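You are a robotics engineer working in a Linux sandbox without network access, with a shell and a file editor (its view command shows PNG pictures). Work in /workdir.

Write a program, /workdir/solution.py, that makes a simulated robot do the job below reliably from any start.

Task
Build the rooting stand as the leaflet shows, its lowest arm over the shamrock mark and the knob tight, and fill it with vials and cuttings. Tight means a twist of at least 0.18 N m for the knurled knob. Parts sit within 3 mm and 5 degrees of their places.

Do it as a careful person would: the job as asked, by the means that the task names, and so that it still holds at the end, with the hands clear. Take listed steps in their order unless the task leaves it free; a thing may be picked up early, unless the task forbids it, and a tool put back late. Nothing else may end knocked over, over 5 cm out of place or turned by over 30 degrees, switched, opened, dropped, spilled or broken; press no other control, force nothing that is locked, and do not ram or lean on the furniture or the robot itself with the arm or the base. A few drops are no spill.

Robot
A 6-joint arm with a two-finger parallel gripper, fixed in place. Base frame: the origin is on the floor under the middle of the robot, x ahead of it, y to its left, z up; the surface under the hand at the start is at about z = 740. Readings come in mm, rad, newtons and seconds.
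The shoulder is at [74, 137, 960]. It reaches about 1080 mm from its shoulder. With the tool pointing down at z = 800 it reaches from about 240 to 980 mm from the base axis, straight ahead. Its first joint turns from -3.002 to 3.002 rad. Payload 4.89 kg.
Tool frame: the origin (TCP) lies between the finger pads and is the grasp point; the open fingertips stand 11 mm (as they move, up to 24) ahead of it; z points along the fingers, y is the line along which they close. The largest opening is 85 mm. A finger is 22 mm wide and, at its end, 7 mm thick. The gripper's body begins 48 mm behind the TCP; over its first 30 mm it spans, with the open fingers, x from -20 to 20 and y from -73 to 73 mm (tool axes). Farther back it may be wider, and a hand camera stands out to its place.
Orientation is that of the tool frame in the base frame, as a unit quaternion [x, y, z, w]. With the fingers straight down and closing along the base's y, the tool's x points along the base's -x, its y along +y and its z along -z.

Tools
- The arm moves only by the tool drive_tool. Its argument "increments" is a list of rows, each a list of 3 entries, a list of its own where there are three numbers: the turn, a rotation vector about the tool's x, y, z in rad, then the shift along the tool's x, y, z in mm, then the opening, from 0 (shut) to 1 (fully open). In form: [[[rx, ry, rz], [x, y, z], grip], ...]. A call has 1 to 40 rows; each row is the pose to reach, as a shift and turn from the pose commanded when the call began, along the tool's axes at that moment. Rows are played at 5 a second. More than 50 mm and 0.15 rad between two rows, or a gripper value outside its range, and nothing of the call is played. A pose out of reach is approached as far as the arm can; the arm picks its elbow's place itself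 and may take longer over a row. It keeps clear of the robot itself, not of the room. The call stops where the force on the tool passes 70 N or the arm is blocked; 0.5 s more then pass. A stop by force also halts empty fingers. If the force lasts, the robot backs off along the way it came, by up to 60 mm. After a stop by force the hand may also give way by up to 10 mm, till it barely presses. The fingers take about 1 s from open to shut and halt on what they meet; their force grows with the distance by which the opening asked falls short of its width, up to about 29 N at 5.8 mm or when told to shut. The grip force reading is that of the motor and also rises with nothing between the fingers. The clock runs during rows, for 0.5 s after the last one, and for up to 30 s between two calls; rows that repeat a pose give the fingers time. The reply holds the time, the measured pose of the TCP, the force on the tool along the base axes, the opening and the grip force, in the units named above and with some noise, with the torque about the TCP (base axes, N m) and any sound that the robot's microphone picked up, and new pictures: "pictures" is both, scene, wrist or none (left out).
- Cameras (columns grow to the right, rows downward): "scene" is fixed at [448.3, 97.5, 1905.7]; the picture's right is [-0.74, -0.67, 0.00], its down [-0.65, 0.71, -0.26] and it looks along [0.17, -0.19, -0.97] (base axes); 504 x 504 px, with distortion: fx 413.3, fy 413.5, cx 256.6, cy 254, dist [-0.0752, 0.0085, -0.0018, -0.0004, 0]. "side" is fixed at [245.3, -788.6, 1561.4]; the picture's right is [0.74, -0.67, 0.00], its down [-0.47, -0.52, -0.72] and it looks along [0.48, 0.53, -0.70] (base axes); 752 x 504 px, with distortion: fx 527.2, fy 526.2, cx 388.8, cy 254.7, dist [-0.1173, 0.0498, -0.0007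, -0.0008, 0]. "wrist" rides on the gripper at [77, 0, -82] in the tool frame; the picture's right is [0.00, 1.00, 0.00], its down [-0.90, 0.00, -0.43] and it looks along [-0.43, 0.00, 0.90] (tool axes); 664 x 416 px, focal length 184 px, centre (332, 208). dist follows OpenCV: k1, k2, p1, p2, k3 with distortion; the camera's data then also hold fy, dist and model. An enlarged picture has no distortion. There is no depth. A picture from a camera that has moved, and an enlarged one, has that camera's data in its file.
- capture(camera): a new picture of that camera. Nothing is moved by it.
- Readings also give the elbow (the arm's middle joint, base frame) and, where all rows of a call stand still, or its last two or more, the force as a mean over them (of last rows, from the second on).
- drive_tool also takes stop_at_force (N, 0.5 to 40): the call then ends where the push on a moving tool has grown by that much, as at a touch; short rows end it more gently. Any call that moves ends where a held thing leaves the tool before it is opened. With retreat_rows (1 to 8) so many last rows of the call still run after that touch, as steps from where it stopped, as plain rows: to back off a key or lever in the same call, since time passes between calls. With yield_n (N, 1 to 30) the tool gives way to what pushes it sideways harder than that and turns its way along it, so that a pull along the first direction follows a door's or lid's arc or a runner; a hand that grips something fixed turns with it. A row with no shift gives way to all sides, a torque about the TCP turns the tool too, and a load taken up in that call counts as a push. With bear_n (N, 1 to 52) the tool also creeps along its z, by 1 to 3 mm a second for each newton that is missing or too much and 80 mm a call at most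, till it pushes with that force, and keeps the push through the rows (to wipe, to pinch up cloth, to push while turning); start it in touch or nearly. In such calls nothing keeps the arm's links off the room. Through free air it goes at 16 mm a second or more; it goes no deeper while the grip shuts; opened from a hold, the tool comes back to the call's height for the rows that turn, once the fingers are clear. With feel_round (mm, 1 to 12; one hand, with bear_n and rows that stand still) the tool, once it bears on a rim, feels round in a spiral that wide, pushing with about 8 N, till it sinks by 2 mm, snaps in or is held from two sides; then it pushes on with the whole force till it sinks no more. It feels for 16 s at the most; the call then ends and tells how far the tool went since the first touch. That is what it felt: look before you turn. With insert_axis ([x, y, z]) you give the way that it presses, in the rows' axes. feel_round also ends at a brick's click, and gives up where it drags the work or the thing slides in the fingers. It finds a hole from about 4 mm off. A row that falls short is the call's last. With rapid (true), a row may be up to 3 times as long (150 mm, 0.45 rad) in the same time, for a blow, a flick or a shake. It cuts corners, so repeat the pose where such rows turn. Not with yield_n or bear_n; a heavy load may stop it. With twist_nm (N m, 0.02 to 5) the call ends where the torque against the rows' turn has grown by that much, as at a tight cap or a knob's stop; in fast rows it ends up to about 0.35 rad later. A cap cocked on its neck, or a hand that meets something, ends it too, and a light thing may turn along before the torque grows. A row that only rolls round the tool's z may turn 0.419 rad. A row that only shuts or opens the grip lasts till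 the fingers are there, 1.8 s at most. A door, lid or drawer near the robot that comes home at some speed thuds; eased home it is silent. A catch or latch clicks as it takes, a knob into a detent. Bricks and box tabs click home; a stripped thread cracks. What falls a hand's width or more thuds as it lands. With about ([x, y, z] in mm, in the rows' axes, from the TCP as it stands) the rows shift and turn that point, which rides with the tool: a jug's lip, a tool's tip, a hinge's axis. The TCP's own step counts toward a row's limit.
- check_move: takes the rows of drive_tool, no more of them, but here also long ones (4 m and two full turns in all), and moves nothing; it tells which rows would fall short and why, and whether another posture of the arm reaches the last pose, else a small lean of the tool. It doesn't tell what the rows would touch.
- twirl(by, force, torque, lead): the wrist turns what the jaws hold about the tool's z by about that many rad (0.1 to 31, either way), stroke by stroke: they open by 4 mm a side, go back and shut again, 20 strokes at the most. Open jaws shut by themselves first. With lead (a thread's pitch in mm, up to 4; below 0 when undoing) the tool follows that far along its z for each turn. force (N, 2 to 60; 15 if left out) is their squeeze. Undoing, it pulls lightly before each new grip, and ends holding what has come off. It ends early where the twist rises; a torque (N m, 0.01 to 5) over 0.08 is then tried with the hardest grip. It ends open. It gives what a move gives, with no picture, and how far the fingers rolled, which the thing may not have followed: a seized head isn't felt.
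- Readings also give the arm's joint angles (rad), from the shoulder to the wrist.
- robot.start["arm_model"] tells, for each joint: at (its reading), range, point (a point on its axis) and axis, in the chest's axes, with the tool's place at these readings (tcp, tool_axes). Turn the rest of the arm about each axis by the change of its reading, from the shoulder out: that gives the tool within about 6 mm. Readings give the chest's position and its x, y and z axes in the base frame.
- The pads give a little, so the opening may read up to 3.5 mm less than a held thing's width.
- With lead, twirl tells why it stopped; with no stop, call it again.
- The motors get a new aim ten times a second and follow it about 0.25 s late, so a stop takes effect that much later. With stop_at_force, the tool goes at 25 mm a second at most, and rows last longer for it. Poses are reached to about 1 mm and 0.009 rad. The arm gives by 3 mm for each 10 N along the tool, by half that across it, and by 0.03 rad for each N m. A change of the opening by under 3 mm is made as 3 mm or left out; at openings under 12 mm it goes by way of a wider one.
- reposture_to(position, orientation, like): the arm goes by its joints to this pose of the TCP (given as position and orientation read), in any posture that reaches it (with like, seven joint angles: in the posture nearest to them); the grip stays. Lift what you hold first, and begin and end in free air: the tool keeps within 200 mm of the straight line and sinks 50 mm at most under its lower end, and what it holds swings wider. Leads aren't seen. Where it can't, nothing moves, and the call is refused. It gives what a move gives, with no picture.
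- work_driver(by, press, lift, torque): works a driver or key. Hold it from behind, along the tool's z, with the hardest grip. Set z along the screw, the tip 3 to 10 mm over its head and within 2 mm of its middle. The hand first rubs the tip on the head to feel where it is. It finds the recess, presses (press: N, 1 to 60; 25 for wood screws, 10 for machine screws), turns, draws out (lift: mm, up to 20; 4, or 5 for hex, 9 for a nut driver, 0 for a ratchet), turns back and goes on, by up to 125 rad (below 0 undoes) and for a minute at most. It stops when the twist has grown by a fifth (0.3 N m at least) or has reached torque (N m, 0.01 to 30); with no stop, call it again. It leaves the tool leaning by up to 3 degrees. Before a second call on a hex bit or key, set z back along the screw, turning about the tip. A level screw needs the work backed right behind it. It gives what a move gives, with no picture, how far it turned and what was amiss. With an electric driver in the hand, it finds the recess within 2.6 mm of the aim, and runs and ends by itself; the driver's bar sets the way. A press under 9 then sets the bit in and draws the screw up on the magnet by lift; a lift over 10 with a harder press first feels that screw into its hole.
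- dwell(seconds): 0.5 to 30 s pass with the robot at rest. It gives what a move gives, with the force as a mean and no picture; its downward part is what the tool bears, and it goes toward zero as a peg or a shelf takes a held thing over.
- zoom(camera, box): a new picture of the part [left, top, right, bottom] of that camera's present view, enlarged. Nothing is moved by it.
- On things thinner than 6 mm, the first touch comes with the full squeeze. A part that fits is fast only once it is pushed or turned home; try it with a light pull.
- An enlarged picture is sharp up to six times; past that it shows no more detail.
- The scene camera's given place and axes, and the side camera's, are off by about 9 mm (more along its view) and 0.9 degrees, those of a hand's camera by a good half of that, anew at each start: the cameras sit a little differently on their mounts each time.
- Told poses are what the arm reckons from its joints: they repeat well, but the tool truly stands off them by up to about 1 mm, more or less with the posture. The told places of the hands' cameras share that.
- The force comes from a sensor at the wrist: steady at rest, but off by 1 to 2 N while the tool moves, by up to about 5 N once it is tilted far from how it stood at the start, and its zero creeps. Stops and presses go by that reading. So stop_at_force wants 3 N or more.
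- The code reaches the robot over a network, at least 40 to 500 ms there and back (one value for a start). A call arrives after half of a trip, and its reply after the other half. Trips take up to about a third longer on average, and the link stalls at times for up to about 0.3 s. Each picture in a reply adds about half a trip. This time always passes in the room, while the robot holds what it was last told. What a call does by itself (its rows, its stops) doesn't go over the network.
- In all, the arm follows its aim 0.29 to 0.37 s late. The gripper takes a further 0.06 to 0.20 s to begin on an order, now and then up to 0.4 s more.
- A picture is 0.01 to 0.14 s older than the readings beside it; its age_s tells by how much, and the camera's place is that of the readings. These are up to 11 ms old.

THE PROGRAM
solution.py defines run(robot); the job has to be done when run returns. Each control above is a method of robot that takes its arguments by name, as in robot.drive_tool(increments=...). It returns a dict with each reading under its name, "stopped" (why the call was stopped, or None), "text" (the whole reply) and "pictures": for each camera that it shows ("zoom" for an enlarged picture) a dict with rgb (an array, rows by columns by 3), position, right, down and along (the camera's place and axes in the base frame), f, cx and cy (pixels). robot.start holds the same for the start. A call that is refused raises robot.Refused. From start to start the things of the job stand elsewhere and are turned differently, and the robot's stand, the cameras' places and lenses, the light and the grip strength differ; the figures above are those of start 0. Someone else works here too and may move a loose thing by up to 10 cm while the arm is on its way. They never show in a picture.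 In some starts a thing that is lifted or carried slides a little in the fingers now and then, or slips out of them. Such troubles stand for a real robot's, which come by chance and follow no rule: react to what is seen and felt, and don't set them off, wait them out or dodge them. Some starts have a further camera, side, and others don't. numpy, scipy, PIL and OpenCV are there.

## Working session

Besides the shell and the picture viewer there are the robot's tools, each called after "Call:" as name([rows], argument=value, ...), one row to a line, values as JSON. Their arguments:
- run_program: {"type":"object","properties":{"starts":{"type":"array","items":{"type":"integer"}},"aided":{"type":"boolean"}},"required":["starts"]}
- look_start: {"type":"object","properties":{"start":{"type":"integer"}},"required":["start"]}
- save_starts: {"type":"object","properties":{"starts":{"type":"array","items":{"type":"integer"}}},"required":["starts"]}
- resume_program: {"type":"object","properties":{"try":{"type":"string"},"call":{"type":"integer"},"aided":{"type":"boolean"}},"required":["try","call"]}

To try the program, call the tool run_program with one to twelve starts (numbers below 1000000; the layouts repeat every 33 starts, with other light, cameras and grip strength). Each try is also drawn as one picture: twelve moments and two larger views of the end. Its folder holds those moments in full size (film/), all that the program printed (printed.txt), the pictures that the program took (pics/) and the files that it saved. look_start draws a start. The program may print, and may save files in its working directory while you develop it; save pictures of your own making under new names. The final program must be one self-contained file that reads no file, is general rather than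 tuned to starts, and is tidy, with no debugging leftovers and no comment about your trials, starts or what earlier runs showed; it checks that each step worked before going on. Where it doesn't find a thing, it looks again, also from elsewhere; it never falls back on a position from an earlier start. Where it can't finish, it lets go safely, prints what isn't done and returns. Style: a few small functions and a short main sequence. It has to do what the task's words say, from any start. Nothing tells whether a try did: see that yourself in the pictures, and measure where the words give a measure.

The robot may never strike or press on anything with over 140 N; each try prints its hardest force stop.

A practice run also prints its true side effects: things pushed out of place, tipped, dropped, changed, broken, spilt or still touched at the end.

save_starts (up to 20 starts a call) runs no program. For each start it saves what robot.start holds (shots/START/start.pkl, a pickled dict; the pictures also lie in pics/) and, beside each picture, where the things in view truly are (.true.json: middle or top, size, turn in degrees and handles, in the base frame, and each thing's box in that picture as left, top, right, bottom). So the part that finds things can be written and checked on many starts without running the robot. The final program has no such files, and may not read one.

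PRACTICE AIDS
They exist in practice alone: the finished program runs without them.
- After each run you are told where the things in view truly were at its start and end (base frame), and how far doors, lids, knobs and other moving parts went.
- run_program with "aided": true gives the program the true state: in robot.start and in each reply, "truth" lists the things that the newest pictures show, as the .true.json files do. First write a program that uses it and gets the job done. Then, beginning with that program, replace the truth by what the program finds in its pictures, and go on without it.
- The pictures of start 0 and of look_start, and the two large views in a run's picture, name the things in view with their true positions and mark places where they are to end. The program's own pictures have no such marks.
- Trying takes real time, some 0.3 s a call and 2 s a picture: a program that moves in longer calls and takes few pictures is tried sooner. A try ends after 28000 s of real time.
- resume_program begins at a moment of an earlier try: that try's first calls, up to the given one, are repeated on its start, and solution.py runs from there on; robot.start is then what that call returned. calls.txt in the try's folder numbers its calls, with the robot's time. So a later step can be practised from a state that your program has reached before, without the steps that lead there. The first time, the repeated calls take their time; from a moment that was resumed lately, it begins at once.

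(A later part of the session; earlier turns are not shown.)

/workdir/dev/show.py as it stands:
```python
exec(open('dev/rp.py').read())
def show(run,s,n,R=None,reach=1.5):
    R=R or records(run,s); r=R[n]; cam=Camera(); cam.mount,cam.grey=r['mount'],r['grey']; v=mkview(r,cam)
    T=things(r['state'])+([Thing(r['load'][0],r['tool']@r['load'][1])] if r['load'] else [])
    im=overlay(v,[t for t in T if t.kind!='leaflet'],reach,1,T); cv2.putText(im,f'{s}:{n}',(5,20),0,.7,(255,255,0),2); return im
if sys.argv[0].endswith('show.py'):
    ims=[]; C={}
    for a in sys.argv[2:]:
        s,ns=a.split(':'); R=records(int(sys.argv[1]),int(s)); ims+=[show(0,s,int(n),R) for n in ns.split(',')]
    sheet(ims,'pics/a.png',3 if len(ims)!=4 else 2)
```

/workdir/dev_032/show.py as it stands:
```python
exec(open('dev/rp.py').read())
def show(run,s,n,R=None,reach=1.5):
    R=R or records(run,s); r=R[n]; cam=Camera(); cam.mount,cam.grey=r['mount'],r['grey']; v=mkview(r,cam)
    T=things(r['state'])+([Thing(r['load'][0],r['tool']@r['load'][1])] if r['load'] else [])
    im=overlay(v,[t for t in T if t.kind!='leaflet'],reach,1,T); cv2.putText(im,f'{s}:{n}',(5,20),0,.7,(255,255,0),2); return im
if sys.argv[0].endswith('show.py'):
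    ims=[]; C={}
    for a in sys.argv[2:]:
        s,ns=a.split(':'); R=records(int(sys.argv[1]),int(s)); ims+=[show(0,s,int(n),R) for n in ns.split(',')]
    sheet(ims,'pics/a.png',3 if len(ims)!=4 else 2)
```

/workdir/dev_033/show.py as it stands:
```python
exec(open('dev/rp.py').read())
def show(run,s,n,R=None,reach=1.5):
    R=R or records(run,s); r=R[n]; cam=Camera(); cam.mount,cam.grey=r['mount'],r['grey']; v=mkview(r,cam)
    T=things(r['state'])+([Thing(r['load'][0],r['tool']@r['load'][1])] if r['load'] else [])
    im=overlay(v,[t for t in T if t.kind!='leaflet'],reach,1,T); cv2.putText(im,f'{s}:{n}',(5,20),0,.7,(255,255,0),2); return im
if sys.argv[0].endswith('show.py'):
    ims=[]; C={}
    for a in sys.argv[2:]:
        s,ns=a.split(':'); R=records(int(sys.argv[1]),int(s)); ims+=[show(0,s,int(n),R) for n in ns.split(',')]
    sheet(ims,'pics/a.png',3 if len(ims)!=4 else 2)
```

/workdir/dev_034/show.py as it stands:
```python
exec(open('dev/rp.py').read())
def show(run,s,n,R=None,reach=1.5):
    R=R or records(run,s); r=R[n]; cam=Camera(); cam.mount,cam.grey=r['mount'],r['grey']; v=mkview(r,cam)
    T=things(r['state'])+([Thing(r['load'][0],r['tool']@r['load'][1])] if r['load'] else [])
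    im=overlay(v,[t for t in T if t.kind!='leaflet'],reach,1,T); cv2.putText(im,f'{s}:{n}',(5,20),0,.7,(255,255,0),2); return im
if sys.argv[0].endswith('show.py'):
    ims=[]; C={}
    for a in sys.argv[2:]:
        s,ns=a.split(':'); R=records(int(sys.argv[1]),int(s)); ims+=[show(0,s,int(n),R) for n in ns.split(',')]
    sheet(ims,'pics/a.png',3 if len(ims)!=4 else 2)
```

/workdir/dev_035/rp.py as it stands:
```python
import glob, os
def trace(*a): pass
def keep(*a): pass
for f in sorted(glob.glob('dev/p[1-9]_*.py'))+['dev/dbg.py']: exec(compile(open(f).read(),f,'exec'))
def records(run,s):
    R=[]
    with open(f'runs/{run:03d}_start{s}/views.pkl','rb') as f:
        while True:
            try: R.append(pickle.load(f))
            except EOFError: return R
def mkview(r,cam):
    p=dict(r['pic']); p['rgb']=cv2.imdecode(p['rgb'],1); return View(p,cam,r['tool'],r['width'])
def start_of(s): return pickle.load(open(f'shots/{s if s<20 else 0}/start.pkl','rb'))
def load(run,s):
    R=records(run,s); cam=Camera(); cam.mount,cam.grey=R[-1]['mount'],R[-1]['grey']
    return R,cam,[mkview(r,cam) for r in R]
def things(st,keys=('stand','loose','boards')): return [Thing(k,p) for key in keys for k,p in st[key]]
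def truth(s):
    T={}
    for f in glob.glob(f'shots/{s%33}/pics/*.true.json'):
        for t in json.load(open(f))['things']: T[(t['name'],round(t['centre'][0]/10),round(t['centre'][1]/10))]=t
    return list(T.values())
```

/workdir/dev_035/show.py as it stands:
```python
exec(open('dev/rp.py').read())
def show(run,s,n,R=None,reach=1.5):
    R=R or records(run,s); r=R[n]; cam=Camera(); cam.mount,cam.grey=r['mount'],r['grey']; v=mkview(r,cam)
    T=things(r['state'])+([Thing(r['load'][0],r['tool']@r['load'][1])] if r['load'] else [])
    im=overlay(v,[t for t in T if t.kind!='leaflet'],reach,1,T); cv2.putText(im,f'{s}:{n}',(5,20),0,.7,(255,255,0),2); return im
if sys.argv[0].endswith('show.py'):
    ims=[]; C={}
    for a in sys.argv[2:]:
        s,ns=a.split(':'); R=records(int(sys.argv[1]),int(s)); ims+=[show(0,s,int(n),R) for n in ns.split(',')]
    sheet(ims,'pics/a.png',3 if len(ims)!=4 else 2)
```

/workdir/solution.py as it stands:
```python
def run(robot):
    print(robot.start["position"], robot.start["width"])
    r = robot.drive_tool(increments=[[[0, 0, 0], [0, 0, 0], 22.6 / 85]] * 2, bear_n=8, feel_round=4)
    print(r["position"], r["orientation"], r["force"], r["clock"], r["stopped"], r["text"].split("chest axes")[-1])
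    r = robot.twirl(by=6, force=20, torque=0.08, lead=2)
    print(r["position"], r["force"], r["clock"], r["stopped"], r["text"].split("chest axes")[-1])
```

```bash
cd /workdir && cp dev/solution_035.py solution.py; sed -n '/STEP 18 purple 0/,$p' runs/035_start36/trace.txt | grep -v "view \|route\|play [0-9]* \[.*w 40\|play [0-9]* \[.*w 32" | cut -c1-235 | head -90
```

```text
2542 STEP 18 purple 0
2546 choice purple [655.0, 382.0, 771.0] cost 18.19 grip 5.22 place inf tilt -99 at [22.0, 0.0, 9.0]
2549 homing 0.89 True [1.43, 0.89, -0.59] []
2551 homing 0.89 True [0.61, 0.88, -1.62] []
2551 SETBACK the grip is not free after all
2551 STEP 18 purple 1
2620 map [[foot [503.0, 464.0, 837.0] 0.79] [collar [503.0, 464.0, 772.0] 0.00] [sleeve [503.0, 464.0, 798.0] 0.00] [arm [475.0, 439.0, 823.0] 0.95] [spacer [503.0, 464.0, 838.0] 0.00] [arm [528.0, 436.0, 851.0] 0.90] [spacer [503.0, 4
2620 SETBACK none is to be seen or reached
2620 STEP 18 purple 2
2621 choice purple [656.0, 382.0, 772.0] cost 1.03 grip 0.86 place 0.09 tilt -72 at [14.0, 0.0, 20.0]
2636 homing 0.85 True [0.82, 1.34, -0.19] []
2638 homing 0.79 True [1.23, 1.52, 0.66] []
2640   play 8 5 [676.30 388.10 800.00] miss [-0.22, 0.21, -20.1] [0.01, 0.04, -0.03] F [1.0, -0.5, 0.1] T [0.06 0.15 0.01] w 40.50 0.00 t 1392.40 stopped in row 5: the force on the tool changed by as much as was asked; the commanded po
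2658 map [[foot [503.0, 464.0, 837.0] 0.79] [collar [503.0, 464.0, 772.0] 0.00] [sleeve [503.0, 464.0, 798.0] 0.00] [arm [475.0, 439.0, 823.0] 0.95] [spacer [503.0, 464.0, 838.0] 0.00] [arm [528.0, 436.0, 851.0] 0.90] [spacer [503.0, 4
2658 SETBACK the grip missed
2658 STEP 18 purple 3
2658 choice purple [656.0, 381.0, 771.0] cost 1.69 grip 1.33 place 0.30 tilt 63 at [-13.0, 0.0, 23.0]
2663 homing 0.92 True [-0.29, -1.38, 1.28] []
2666 homing 0.87 True [-0.2, -0.7, 0.82] []
2668   play 8 5 [665.80 386.20 800.50] miss [0.01, -0.82, -16.68] [0.04, 0.07, -0.05] F [0.8, 1.7, -0.2] T [-0.26 0.15 0.12] w 40.50 0.00 t 1431.00 stopped in row 6: the force on the tool changed by as much as was asked; the commanded 
2683 map [[foot [503.0, 464.0, 837.0] 0.79] [collar [503.0, 464.0, 772.0] 0.00] [sleeve [503.0, 464.0, 798.0] 0.00] [arm [475.0, 439.0, 823.0] 0.95] [spacer [503.0, 464.0, 838.0] 0.00] [arm [528.0, 436.0, 851.0] 0.90] [spacer [503.0, 4
2683 SETBACK the grip missed
2683 STEP 18 purple 4
2683 choice purple [656.0, 380.0, 772.0] cost 2.32 grip 1.44 place 0.06 tilt -54 at [12.0, 0.0, 25.0]
2687 homing 0.84 True [0.61, 0.59, -0.25] []
2688 homing 0.79 True [0.76, 0.25, -0.34] []
2691   play 8 5 [657.20 378.90 792.60] miss [-0.04, -0.05, -7.58] [0.02, -0.1, -0.1] F [-0.3, 1.0, 1.6] T [-0.17 0.03 0.03] w 40.50 0.00 t 1460.60 stopped in row 8: the force on the tool changed by as much as was asked; the commanded p
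2709 map [[foot [503.0, 464.0, 837.0] 0.79] [collar [503.0, 464.0, 772.0] 0.00] [sleeve [503.0, 464.0, 798.0] 0.00] [arm [475.0, 439.0, 823.0] 0.95] [spacer [503.0, 464.0, 838.0] 0.00] [arm [528.0, 436.0, 851.0] 0.90] [spacer [503.0, 4
2709 SETBACK the grip missed
2709 STEP 18 purple 5
2710 choice purple [656.0, 380.0, 772.0] cost 3.00 grip 0.86 place 0.09 tilt -72 at [14.0, 0.0, 20.0]
2714 homing 0.90 True [1.1, 2.27, 0.67] []
2716 homing 0.86 True [0.49, 0.88, -1.31] []
2718   play 8 5 [676.00 394.50 803.20] miss [-0.2, 0.17, -26.38] [-0.02, -0.26, -0.27] F [2.1, 0.0, 1.2] T [0.02 0.18 -0.01] w 40.50 0.10 t 1495.00 stopped in row 3: the force on the tool changed by as much as was asked; the commanded 
2756 map [[foot [503.0, 464.0, 837.0] 0.79] [collar [503.0, 464.0, 772.0] 0.00] [sleeve [503.0, 464.0, 798.0] 0.00] [arm [475.0, 439.0, 823.0] 0.95] [spacer [503.0, 464.0, 838.0] 0.00] [arm [528.0, 436.0, 851.0] 0.90] [spacer [503.0, 4
2756 SETBACK the grip missed
2756 STEP 18 purple 6
2757 choice purple [654.0, 379.0, 771.0] cost 3.81 grip 2.04 place 1.21 tilt 72 at [-17.0, 0.0, 20.0]
2763 homing 0.84 True [0.7, 0.26, 0.88] []
2765 homing 0.86 True [0.36, -0.41, -0.06] []
2767   play 8 5 [661.40 372.90 788.40] miss [0.08, 1.03, -2.21] [-0.06, -0.08, 0.08] F [-0.1, 0.0, 0.9] T [0.01 -0.03 0.02] w 40.50 0.10 t 1547.50 stopped in row 8: the force on the tool changed by as much as was asked; the commanded p
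2769   play 3 [661.70 372.70 790.10] miss [0.22, 0.22, -1.71] [-0.14, -0.08, -0.03] F [0.9, -0.1, 4.4] T [0.12 0.04 0.02] w 24.40 0.60 t 1549.10  
2776 pinch 24.70 24.40 [0.70 0.20 0.40 0.40 0.20 0.70]
2778   play 10 12 [661.10 372.20 833.20] miss [-0.41, -0.73, 1.78] [0.11, -0.03, 0.02] F [0.0, 0.2, -0.2] T [0.00 0.02 0.01] w 24.40 0.00 t 1558.70  
2779 load 0.01 0.01 [0.13, -0.0, 0.13] [0.0, 0.03, 0.0]
2779 SETBACK the fingers are empty
2779 STEP 18 purple 7
2782   play 13 [658.30 257.40 980.70] miss [-0.94, 0.89, 0.13] [0.09, 0.08, 0.25] F [-1.3, 0.0, 0.2] T [0.01 -0.10 -0.14] w 47.30 0.00 t 1562.80  
2784   play 10 [606.50 449.90 996.80] miss [0.3, 0.25, -0.92] [-0.06, -0.1, -0.12] F [0.4, 0.7, -0.1] T [-0.09 0.03 0.02] w 47.30 0.10 t 1565.80  
2786   play 15 [581.40 330.20 995.20] miss [1.36, 0.06, 0.68] [-0.27, -0.32, 0.23] F [0.6, 1.7, 0.0] T [-0.24 0.13 0.01] w 47.30 0.00 t 1569.70  
2789   play 15 [702.00 307.40 995.70] miss [0.1, -0.86, 0.18] [-0.3, 0.17, -0.02] F [0.4, 1.3, 0.5] T [-0.22 0.06 0.03] w 47.30 0.20 t 1573.70  
2793 map [[foot [503.0, 464.0, 837.0] 0.79] [collar [503.0, 464.0, 772.0] 0.00] [sleeve [503.0, 464.0, 798.0] 0.00] [arm [475.0, 439.0, 823.0] 0.95] [spacer [503.0, 464.0, 838.0] 0.00] [arm [528.0, 436.0, 851.0] 0.90] [spacer [503.0, 4
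2793 STEP 18 purple 8
2794 choice purple [654.0, 380.0, 772.0] cost 4.41 grip 1.44 place 0.06 tilt -54 at [12.0, 0.0, 25.0]
2798 homing 0.85 True [0.04, -0.5, 0.17] []
2800 homing 0.80 True [0.24, 0.44, -1.41] []
2803   play 8 5 [656.00 382.00 795.40] miss [0.19, -0.2, -11.22] [0.16, 0.02, -0.18] F [0.5, 1.3, 1.1] T [-0.21 0.08 0.02] w 40.50 0.10 t 1587.10 stopped in row 7: the force on the tool changed by as much as was asked; the commanded po
2823 map [[foot [503.0, 464.0, 837.0] 0.79] [collar [503.0, 464.0, 772.0] 0.00] [sleeve [503.0, 464.0, 798.0] 0.00] [arm [475.0, 439.0, 823.0] 0.95] [spacer [503.0, 464.0, 838.0] 0.00] [arm [528.0, 436.0, 851.0] 0.90] [spacer [503.0, 4
2823 SETBACK the grip missed
2823 STEP 18 purple 9
2824 choice purple [654.0, 380.0, 772.0] cost 4.68 grip 2.22 place 0.28 tilt 63 at [-16.0, 0.0, 23.0]
2829 homing 0.85 True [0.11, -0.77, 1.17] []
2832 homing 0.83 True [-0.23, -0.28, 1.01] []
2834   play 8 5 [662.80 385.90 800.80] miss [0.41, -0.2, -13.29] [-0.22, 0.09, 0.1] F [1.4, 1.0, 0.3] T [-0.15 0.20 0.07] w 40.50 0.10 t 1625.60 stopped in row 6: the force on the tool changed by as much as was asked; the commanded pos
2849 map [[foot [503.0, 464.0, 837.0] 0.79] [collar [503.0, 464.0, 772.0] 0.00] [sleeve [503.0, 464.0, 798.0] 0.00] [arm [475.0, 439.0, 823.0] 0.95] [spacer [503.0, 464.0, 838.0] 0.00] [arm [528.0, 436.0, 851.0] 0.90] [spacer [503.0, 4
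2849 SETBACK the grip missed
2849 STEP 18 purple 10
2850 choice purple [653.0, 377.0, 772.0] cost 3.93 grip 2.39 place 0.06 tilt -54 at [15.0, 0.0, 25.0]
2853 homing 0.87 True [0.34, 0.66, 1.61] []
2855 homing 0.78 True [0.36, 0.52, -1.71] []
2857   play 8 5 [653.20 369.10 784.80] miss [0.46, -0.3, -0.11] [-0.09, 0.02, 0.0] F [0.3, 0.3, 1.4] T [-0.25 -0.09 -0.06] w 40.50 0.10 t 1656.10  
2859   play 3 [653.00 369.00 784.70] miss [-0.09, 0.23, 0.01] [0.13, -0.03, 0.04] F [-0.3, 1.7, 1.3] T [-0.23 -0.04 -0.07] w 24.90 0.70 t 1657.60  
2867 pinch 24.70 24.90 [1.20 0.70 1.10 1.20 1.00 0.60]
2870   play 10 12 [652.90 369.10 829.50] miss [-0.12, 0.08, 0.2] [-0.13, 0.03, -0.04] F [-0.7, 1.7, 0.1] T [-0.20 -0.08 -0.14] w 24.90 1.40 t 1667.20  
2870 load 0.68 0.68 [0.29, -0.43, -1.33] [0.24, 0.96, -0.35]
2876   play 22 [445.90 508.00 1042.40] miss [-0.51, 0.26, 0.32] [0.1, -0.18, 0.13] F [-1.4, 0.9, 0.5] T [-0.08 -0.08 -0.27] w 24.90 1.40 t 1672.80  
2879   play 5 [476.60 470.20 1038.30] miss [0.47, -0.07, -0.35] [0.15, 0.17, 0.06] F [-1.9, 1.5, 0.1] T [-0.11 -0.14 -0.34] w 24.90 0.70 t 1674.90  
2881   play 6 [398.80 515.60 1014.30] miss [-0.1, 0.01, 0.1] [0.08, 0.16, -0.08] F [-0.9, 0.7, 0.9] T [-0.09 -0.02 -0.18] w 24.90 0.30 t 1677.10  
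2883 stand 0.71 [0.39, 0.95, -0.09] -0.09
2883 host 0.73 [0.31, 0.12, -0.31] [-0.05, 0.06, -0.01]
2883 load 0.90 0.90 [0.01, -0.35, -0.14] [0.27, 0.11, -0.38]
2885   play 5 [446.00 506.80 1004.30] miss [-0.34, -0.25, -0.1] [-0.22, -0.43, 0.15] F [-1.9, 1.1, 0.1] T [-0.07 -0.14 -0.31] w 24.90 1.20 t 1679.70  
2891   play 24 3.50 [445.70 506.50 950.70] miss [0.14, -0.14, -0.26] [0.03, 0.23, -0.07] F [-1.3, 1.9, 0.0] T [-0.11 -0.09 -0.29] w 24.90 0.70 t 1685.20  
2891 slid [-0.02, -0.33, 1.73] [0.6, 0.8, -0.1]
2894   play 3 [445.70 506.50 950.70] miss [-0.0, 0.0, -0.0] [-0.05, 0.09, 0.03] F [-1.2, 2.0, 0.1] T [-0.12 -0.08 -0.28] w 47.50 0.00 t 1686.90  
2894   play 3 [445.70 506.50 950.70] miss [0.0, -0.0, -0.0] [0.05, -0.09, -0.03] F [-1.3, 2.0, 0.0] T [-0.10 -0.09 -0.29] w 47.50 0.10 t 1688.20  
2895   play 7 [427.50 475.10 976.10] miss [-0.05, 0.49, 0.7] [-0.0, 0.0, 0.0] F [-1.6, 1.4, 1.0] T [-0.20 -0.07 -0.33] w 47.50 0.00 t 1690.30  
2896 seated purple 1 0.81 [0.29, 0.18, 0.14] [0.02, -0.26, 0.05]
2899   play 22 [529.50 369.20 1064.10] miss [0.03, -0.24, -0.31] [-0.15, -0.17, 0.02] F [-0.9, 0.1, 0.1] T [0.01 -0.05 -0.08] w 47.50 0.10 t 1695.80  
2899   play 3 [531.20 362.20 1071.80] miss [-0.21, 0.01, -0.77] [0.26, 0.12, -0.12] F [0.2, 0.1, 0.3] T [-0.02 0.03 0.02] w 47.50 0.10 t 1697.10  
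```

```bash
cd /workdir && sed -n '/STEP 8 arm 0/,/STEP 8 arm 6/p' runs/035_start37/trace.txt | grep "choice\|SETB\|play [0-9]* 5 \|map\|play 3 .* w [2-7]" | cut -c1-235 | head -40; for a in "40 8 arm" "36 4 arm" "45 1 sleeve"; do set -- $a; sed -n "/STEP $2 $3 0/,/STEP $(($2+1)) /p" runs/035_start$1/trace.txt | grep "choice\|SETB\|slid\|load\|stand" | cut -c1-150; echo; done
```

```text
 995 choice arm [343.0, 966.0, 747.0] cost 12.43 grip 12.00 place 0.00 tilt 45 at [15.0, -1.0, 27.0]
1011   play 8 5 [362.80 955.60 767.80] miss [0.35, -0.74, -0.06] [-0.19, -0.0, 0.29] F [2.8, -0.8, 0.1] T [0.11 0.23 0.19] w 85.10 0.10 t 468.80  
1014   play 3 [363.20 955.60 767.60] miss [0.11, 0.18, 0.39] [0.29, 0.07, -0.42] F [2.4, -1.3, 1.3] T [0.14 0.20 0.18] w 26.70 0.00 t 471.00  
1017   play 3 [363.20 955.60 767.60] miss [0.0, 0.0, 0.0] [-0.0, 0.0, 0.0] F [2.5, -0.8, 1.2] T [0.10 0.24 0.14] w 27.10 0.20 t 472.30  
1044 map [[arm [321.0, 969.0, 746.0] 0.82]]
1044 SETBACK the grip missed
1045 choice arm [321.0, 969.0, 746.0] cost 12.53 grip 12.00 place 0.00 tilt 45 at [67.0, 17.0, 27.0]
1054   play 8 5 [286.80 969.50 767.80] miss [0.54, -0.33, -0.27] [0.12, 0.15, 0.24] F [2.9, -1.6, 0.1] T [0.21 0.24 0.25] w 84.50 0.00 t 515.10  
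1058   play 3 [286.90 969.70 768.00] miss [0.27, -0.13, -0.01] [-0.03, 0.1, -0.01] F [3.0, -1.3, 0.7] T [0.17 0.27 0.21] w 27.10 0.00 t 517.90  
1060   play 3 [286.90 969.70 768.00] miss [0.0, 0.0, 0.0] [0.0, -0.0, -0.0] F [2.8, -1.1, 0.6] T [0.14 0.25 0.18] w 27.10 0.00 t 519.20  
1084 map [[arm [344.0, 966.0, 747.0] 0.82]]
1084 SETBACK the grip missed
1084 choice arm [344.0, 966.0, 747.0] cost 12.85 grip 12.18 place 0.00 tilt 36 at [66.0, 16.0, 28.0]
1094   play 8 5 [311.70 965.20 768.50] miss [0.01, 0.12, -0.2] [-0.0, -0.09, -0.07] F [1.6, -0.8, 1.0] T [0.09 0.22 0.11] w 84.80 0.10 t 558.80  
1097   play 3 [311.40 965.30 771.10] miss [1.36, -0.24, -2.23] [-0.02, 0.35, 0.11] F [0.3, -0.7, 4.0] T [0.14 0.14 0.09] w 26.70 1.80 t 561.20  
1099   play 3 [311.40 965.30 771.10] miss [0.0, 0.0, 0.0] [0.0, 0.0, -0.0] F [0.5, -0.5, 3.9] T [0.14 0.14 0.10] w 26.70 1.50 t 562.60  
1122 map [[arm [366.0, 963.0, 746.0] 0.81]]
1122 SETBACK the grip missed
1123 choice arm [366.0, 963.0, 746.0] cost 12.98 grip 12.18 place 0.00 tilt 36 at [14.0, -3.0, 28.0]
1132   play 8 5 [388.80 956.10 768.00] miss [-0.22, 0.12, 0.34] [-0.29, 0.15, 0.02] F [1.5, -0.8, 0.8] T [0.08 0.16 0.13] w 84.80 0.00 t 602.20  
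1135   play 3 [389.00 956.20 768.20] miss [0.3, 0.04, -0.03] [0.1, 0.03, 0.03] F [2.1, -0.6, 0.7] T [0.09 0.24 0.14] w 26.40 0.10 t 604.50  
1136   play 3 [389.00 956.20 768.30] miss [0.06, 0.0, -0.08] [-0.0, -0.0, 0.0] F [2.0, -1.0, 0.5] T [0.13 0.23 0.17] w 26.40 0.00 t 605.90  
1155 map [[arm [340.0, 960.0, 746.0] 0.86]]
1155 SETBACK the grip missed
1156 choice arm [340.0, 960.0, 746.0] cost 10.35 grip 9.18 place 0.00 tilt 36 at [41.0, 5.0, 28.0]
1165   play 8 5 [334.00 955.50 768.50] miss [-0.6, -0.15, -0.32] [0.04, 0.09, -0.06] F [2.3, -0.6, 0.5] T [0.08 0.28 0.09] w 85.10 0.00 t 639.20  
1168   play 3 [334.30 955.80 777.70] miss [5.73, -0.12, -7.21] [-0.0, 0.29, 0.21] F [1.6, -1.2, 1.3] T [0.11 0.21 0.08] w 26.70 0.10 t 641.20 stopped in row 1: the held thing left the tool; the commanded pose is now the measured one 
1170   play 3 [334.40 955.90 777.70] miss [0.11, -0.05, 0.08] [0.11, 0.02, 0.03] F [1.6, -1.1, 0.8] T [0.14 0.19 0.09] w 26.70 0.10 t 642.60  
1193 map [[arm [340.0, 963.0, 747.0] 0.84]]
1193 SETBACK the grip missed
1194 choice arm [340.0, 963.0, 747.0] cost 8.75 grip 7.80 place 0.00 tilt -45 at [70.0, 9.0, 27.0]
1207   play 8 5 [305.40 959.10 767.40] miss [0.5, 0.4, -0.08] [-0.24, -0.07, 0.14] F [3.0, -0.7, 0.7] T [0.09 0.31 0.15] w 85.10 0.00 t 685.90  
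1210   play 3 [304.90 959.00 768.70] miss [-0.56, 0.1, -1.28] [0.01, -0.15, -0.03] F [2.2, -0.9, 3.3] T [0.16 0.29 0.14] w 37.30 23.30 t 688.10  
1212   play 3 [305.00 959.00 768.70] miss [-0.07, -0.04, 0.07] [0.1, 0.02, -0.04] F [2.2, -1.0, 3.3] T [0.15 0.27 0.12] w 37.30 23.90 t 689.40  
1238   play 3 [582.50 83.90 768.50] miss [0.0, 0.0, -0.0] [0.0, 0.0, 0.0] F [-1.8, 2.2, -0.2] T [-0.19 -0.20 0.00] w 50.20 0.00 t 707.90  
1239   play 3 [582.50 83.90 768.50] miss [0.0, 0.0, -0.0] [0.0, 0.0, 0.0] F [-1.5, 2.1, -0.2] T [-0.17 -0.17 0.01] w 50.20 0.10 t 709.20  
1260 map [[tall rack [684.0, 302.0, 762.0] 0.93] [vial [772.0, 216.0, 777.0] 0.89] [vial [688.0, 132.0, 777.0] 0.88] [arm [565.0, 124.0, 747.0] 0.79]]
1015 choice arm [189.0, 927.0, 746.0] cost 1.62 grip 0.18 place 0.00 tilt 36 at [7.0, -0.0, 27.0]
1034 load 0.90 0.90 [0.14, -0.34, 0.61] [-0.02, -0.06, -0.08]
1051 stand 0.66 [-0.52, -0.04, 0.05] 0.01
1052 load 0.64 0.64 [-1.2, -0.01, 2.81] [-0.08, 0.03, 0.03]
1071 slid [-0.52, -0.14, 5.02] [0.5, -0.5, 0.8]
1085 slid [-0.42, -0.24, 5.12] [0.2, -0.5, 0.6]
1103 slid [-0.52, -0.14, 5.22] [0.5, -0.3, 0.5]
1121 slid [-0.12, -0.44, 4.32] [0.4, -0.3, 0.5]
1137 slid [-0.02, -0.34, 4.32] [0.4, -0.8, 0.9]
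1152 SETBACK it did not go home
1159 stand 0.67 [-0.16, 0.48, 0.03] -0.00
1159 load 0.68 0.68 [-0.31, 0.07, 0.41] [-0.1, 0.13, 0.07]
1174 slid [-0.25, 0.05, 3.76] [0.3, -0.2, 0.7]
1189 slid [-0.25, 0.25, 3.76] [-0.1, -0.5, 0.3]
1202 slid [-0.25, 0.25, 3.66] [0.0, -0.3, 0.6]
1214 slid [-0.25, 0.15, 3.46] [-0.2, -0.1, 0.6]
1229 slid [-0.15, 0.15, 3.36] [0.2, 0.0, 0.8]

 711 choice arm [8.0, 794.0, 746.0] cost 0.13 grip 0.00 place 0.01 tilt 45 at [9.0, -0.0, 26.0]
 731 load 0.91 0.91 [0.3, -0.4, -0.47] [0.14, 0.01, -0.15]
 747 stand 0.72 [-0.48, 0.2, -0.01] -0.08
 747 load 0.67 0.67 [-0.2, -0.36, 0.63] [0.25, 0.07, -0.16]
 760 slid [0.13, -0.18, 61.44] [0.0, 0.0, -0.1]
 766 slid [0.13, 0.12, 61.44] [0.9, 0.3, 0.1]
 773 slid [0.33, 0.02, 60.94] [-0.2, 0.9, -0.7]
 783 slid [0.33, 0.02, 60.84] [-0.6, 0.1, -0.3]
 790 slid [0.23, 0.02, 60.94] [0.4, 0.3, -0.4]
 801 SETBACK it did not go home
 810 stand 0.69 [0.07, -0.25, 0.05] -0.05
 810 load 0.67 0.67 [-0.28, -0.11, 0.37] [0.05, 0.13, -0.04]
 821 slid [0.67, -0.18, 60.32] [-0.5, 0.0, 0.7]
 829 slid [0.57, -0.18, 60.32] [-0.3, 0.3, -0.4]
 836 slid [0.57, -0.18, 60.32] [-0.5, 0.1, -0.8]
 853 slid [0.07, -0.28, 1.12] [-0.2, 0.8, 2.2]

 511 choice sleeve [681.0, 350.0, 761.0] cost 0.83 grip 0.67 place 0.11 tilt 54 at [-11.0, 0.0, 47.0]
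 530 load 0.63 0.63 [-0.18, -0.22, -0.07] [-0.08, 0.2, -0.11]
 541 stand 0.61 [0.15, 0.65, 0.03] -0.06
 541 load 0.55 0.55 [-0.16, -0.13, 0.3] [-0.03, 0.19, -0.04]
 554 slid [-0.49, 0.81, 101.66] [0.7, 0.1, -0.5]
 559 slid [-0.69, 0.21, 99.46] [1.2, 0.1, -0.4]
 564 slid [-0.29, 0.81, 99.86] [-0.7, 0.3, -0.4]
 569 slid [-0.19, 1.11, 93.76] [0.0, -0.3, -0.3]
 577 slid [-0.29, 0.61, 68.36] [-0.6, 0.1, 0.1]
 588 SETBACK it did not go home
 611 stand 0.55 [0.23, -0.34, 0.03] -0.03
 611 load 0.65 0.65 [0.07, -0.06, -0.21] [-0.02, -0.04, -0.03]
 630 slid [0.16, -0.64, -0.78] [0.8, 0.8, 3.7]
```

```bash
cd /workdir; sed -n '/STEP 18 purple 2/,/STEP 18 purple 5/p' runs/035_start36/trace.txt | grep -B1 "homing" | grep view | tr '\n' ' '; grep -o "low rack [^]]*\] [0-9.]*\|tall rack [^]]*\] [0-9.]*" runs/035_start36/trace.txt | tr '\n' ' '; python3 dev/show.py 35 36:$(sed -n '/STEP 18 purple 2/,/STEP 18 purple 5/p' runs/035_start36/trace.txt | grep -B1 "homing" | grep view | awk '{print $3}' | paste -sd,)
```

```text
2636 view 177 2638 view 178 2663 view 183 2665 view 184 2686 view 189 2688 view 190 tall rack [650.0, 276.0, 761.0] 0.88 low rack [576.0, 350.0, 756.0] 0.80 low rack [576.0, 350.0, 756.0] 0.80 tall rack [650.0, 276.0, 761.0] 0.95 low rack [549.0, 323.0, 756.0] 0.61 tall rack [650.0, 276.0, 761.0] 0.95 low rack [549.0, 323.0, 756.0] 0.61 tall rack [650.0, 276.0, 761.0] 0.95 low rack [549.0, 323.0, 756.0] 0.61 tall rack [650.0, 276.0, 761.0] 0.95 low rack [549.0, 323.0, 756.0] 0.61 tall rack [650.0, 276.0, 761.0] 0.95 low rack [549.0, 323.0, 756.0] 0.61 tall rack [650.0, 276.0, 761.0] 0.95 low rack [549.0, 323.0, 756.0] 0.61 tall rack [650.0, 276.0, 761.0] 0.95 low rack [549.0, 323.0, 756.0] 0.61 tall rack [650.0, 276.0, 761.0] 0.95 low rack [549.0, 323.0, 756.0] 0.61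 
```

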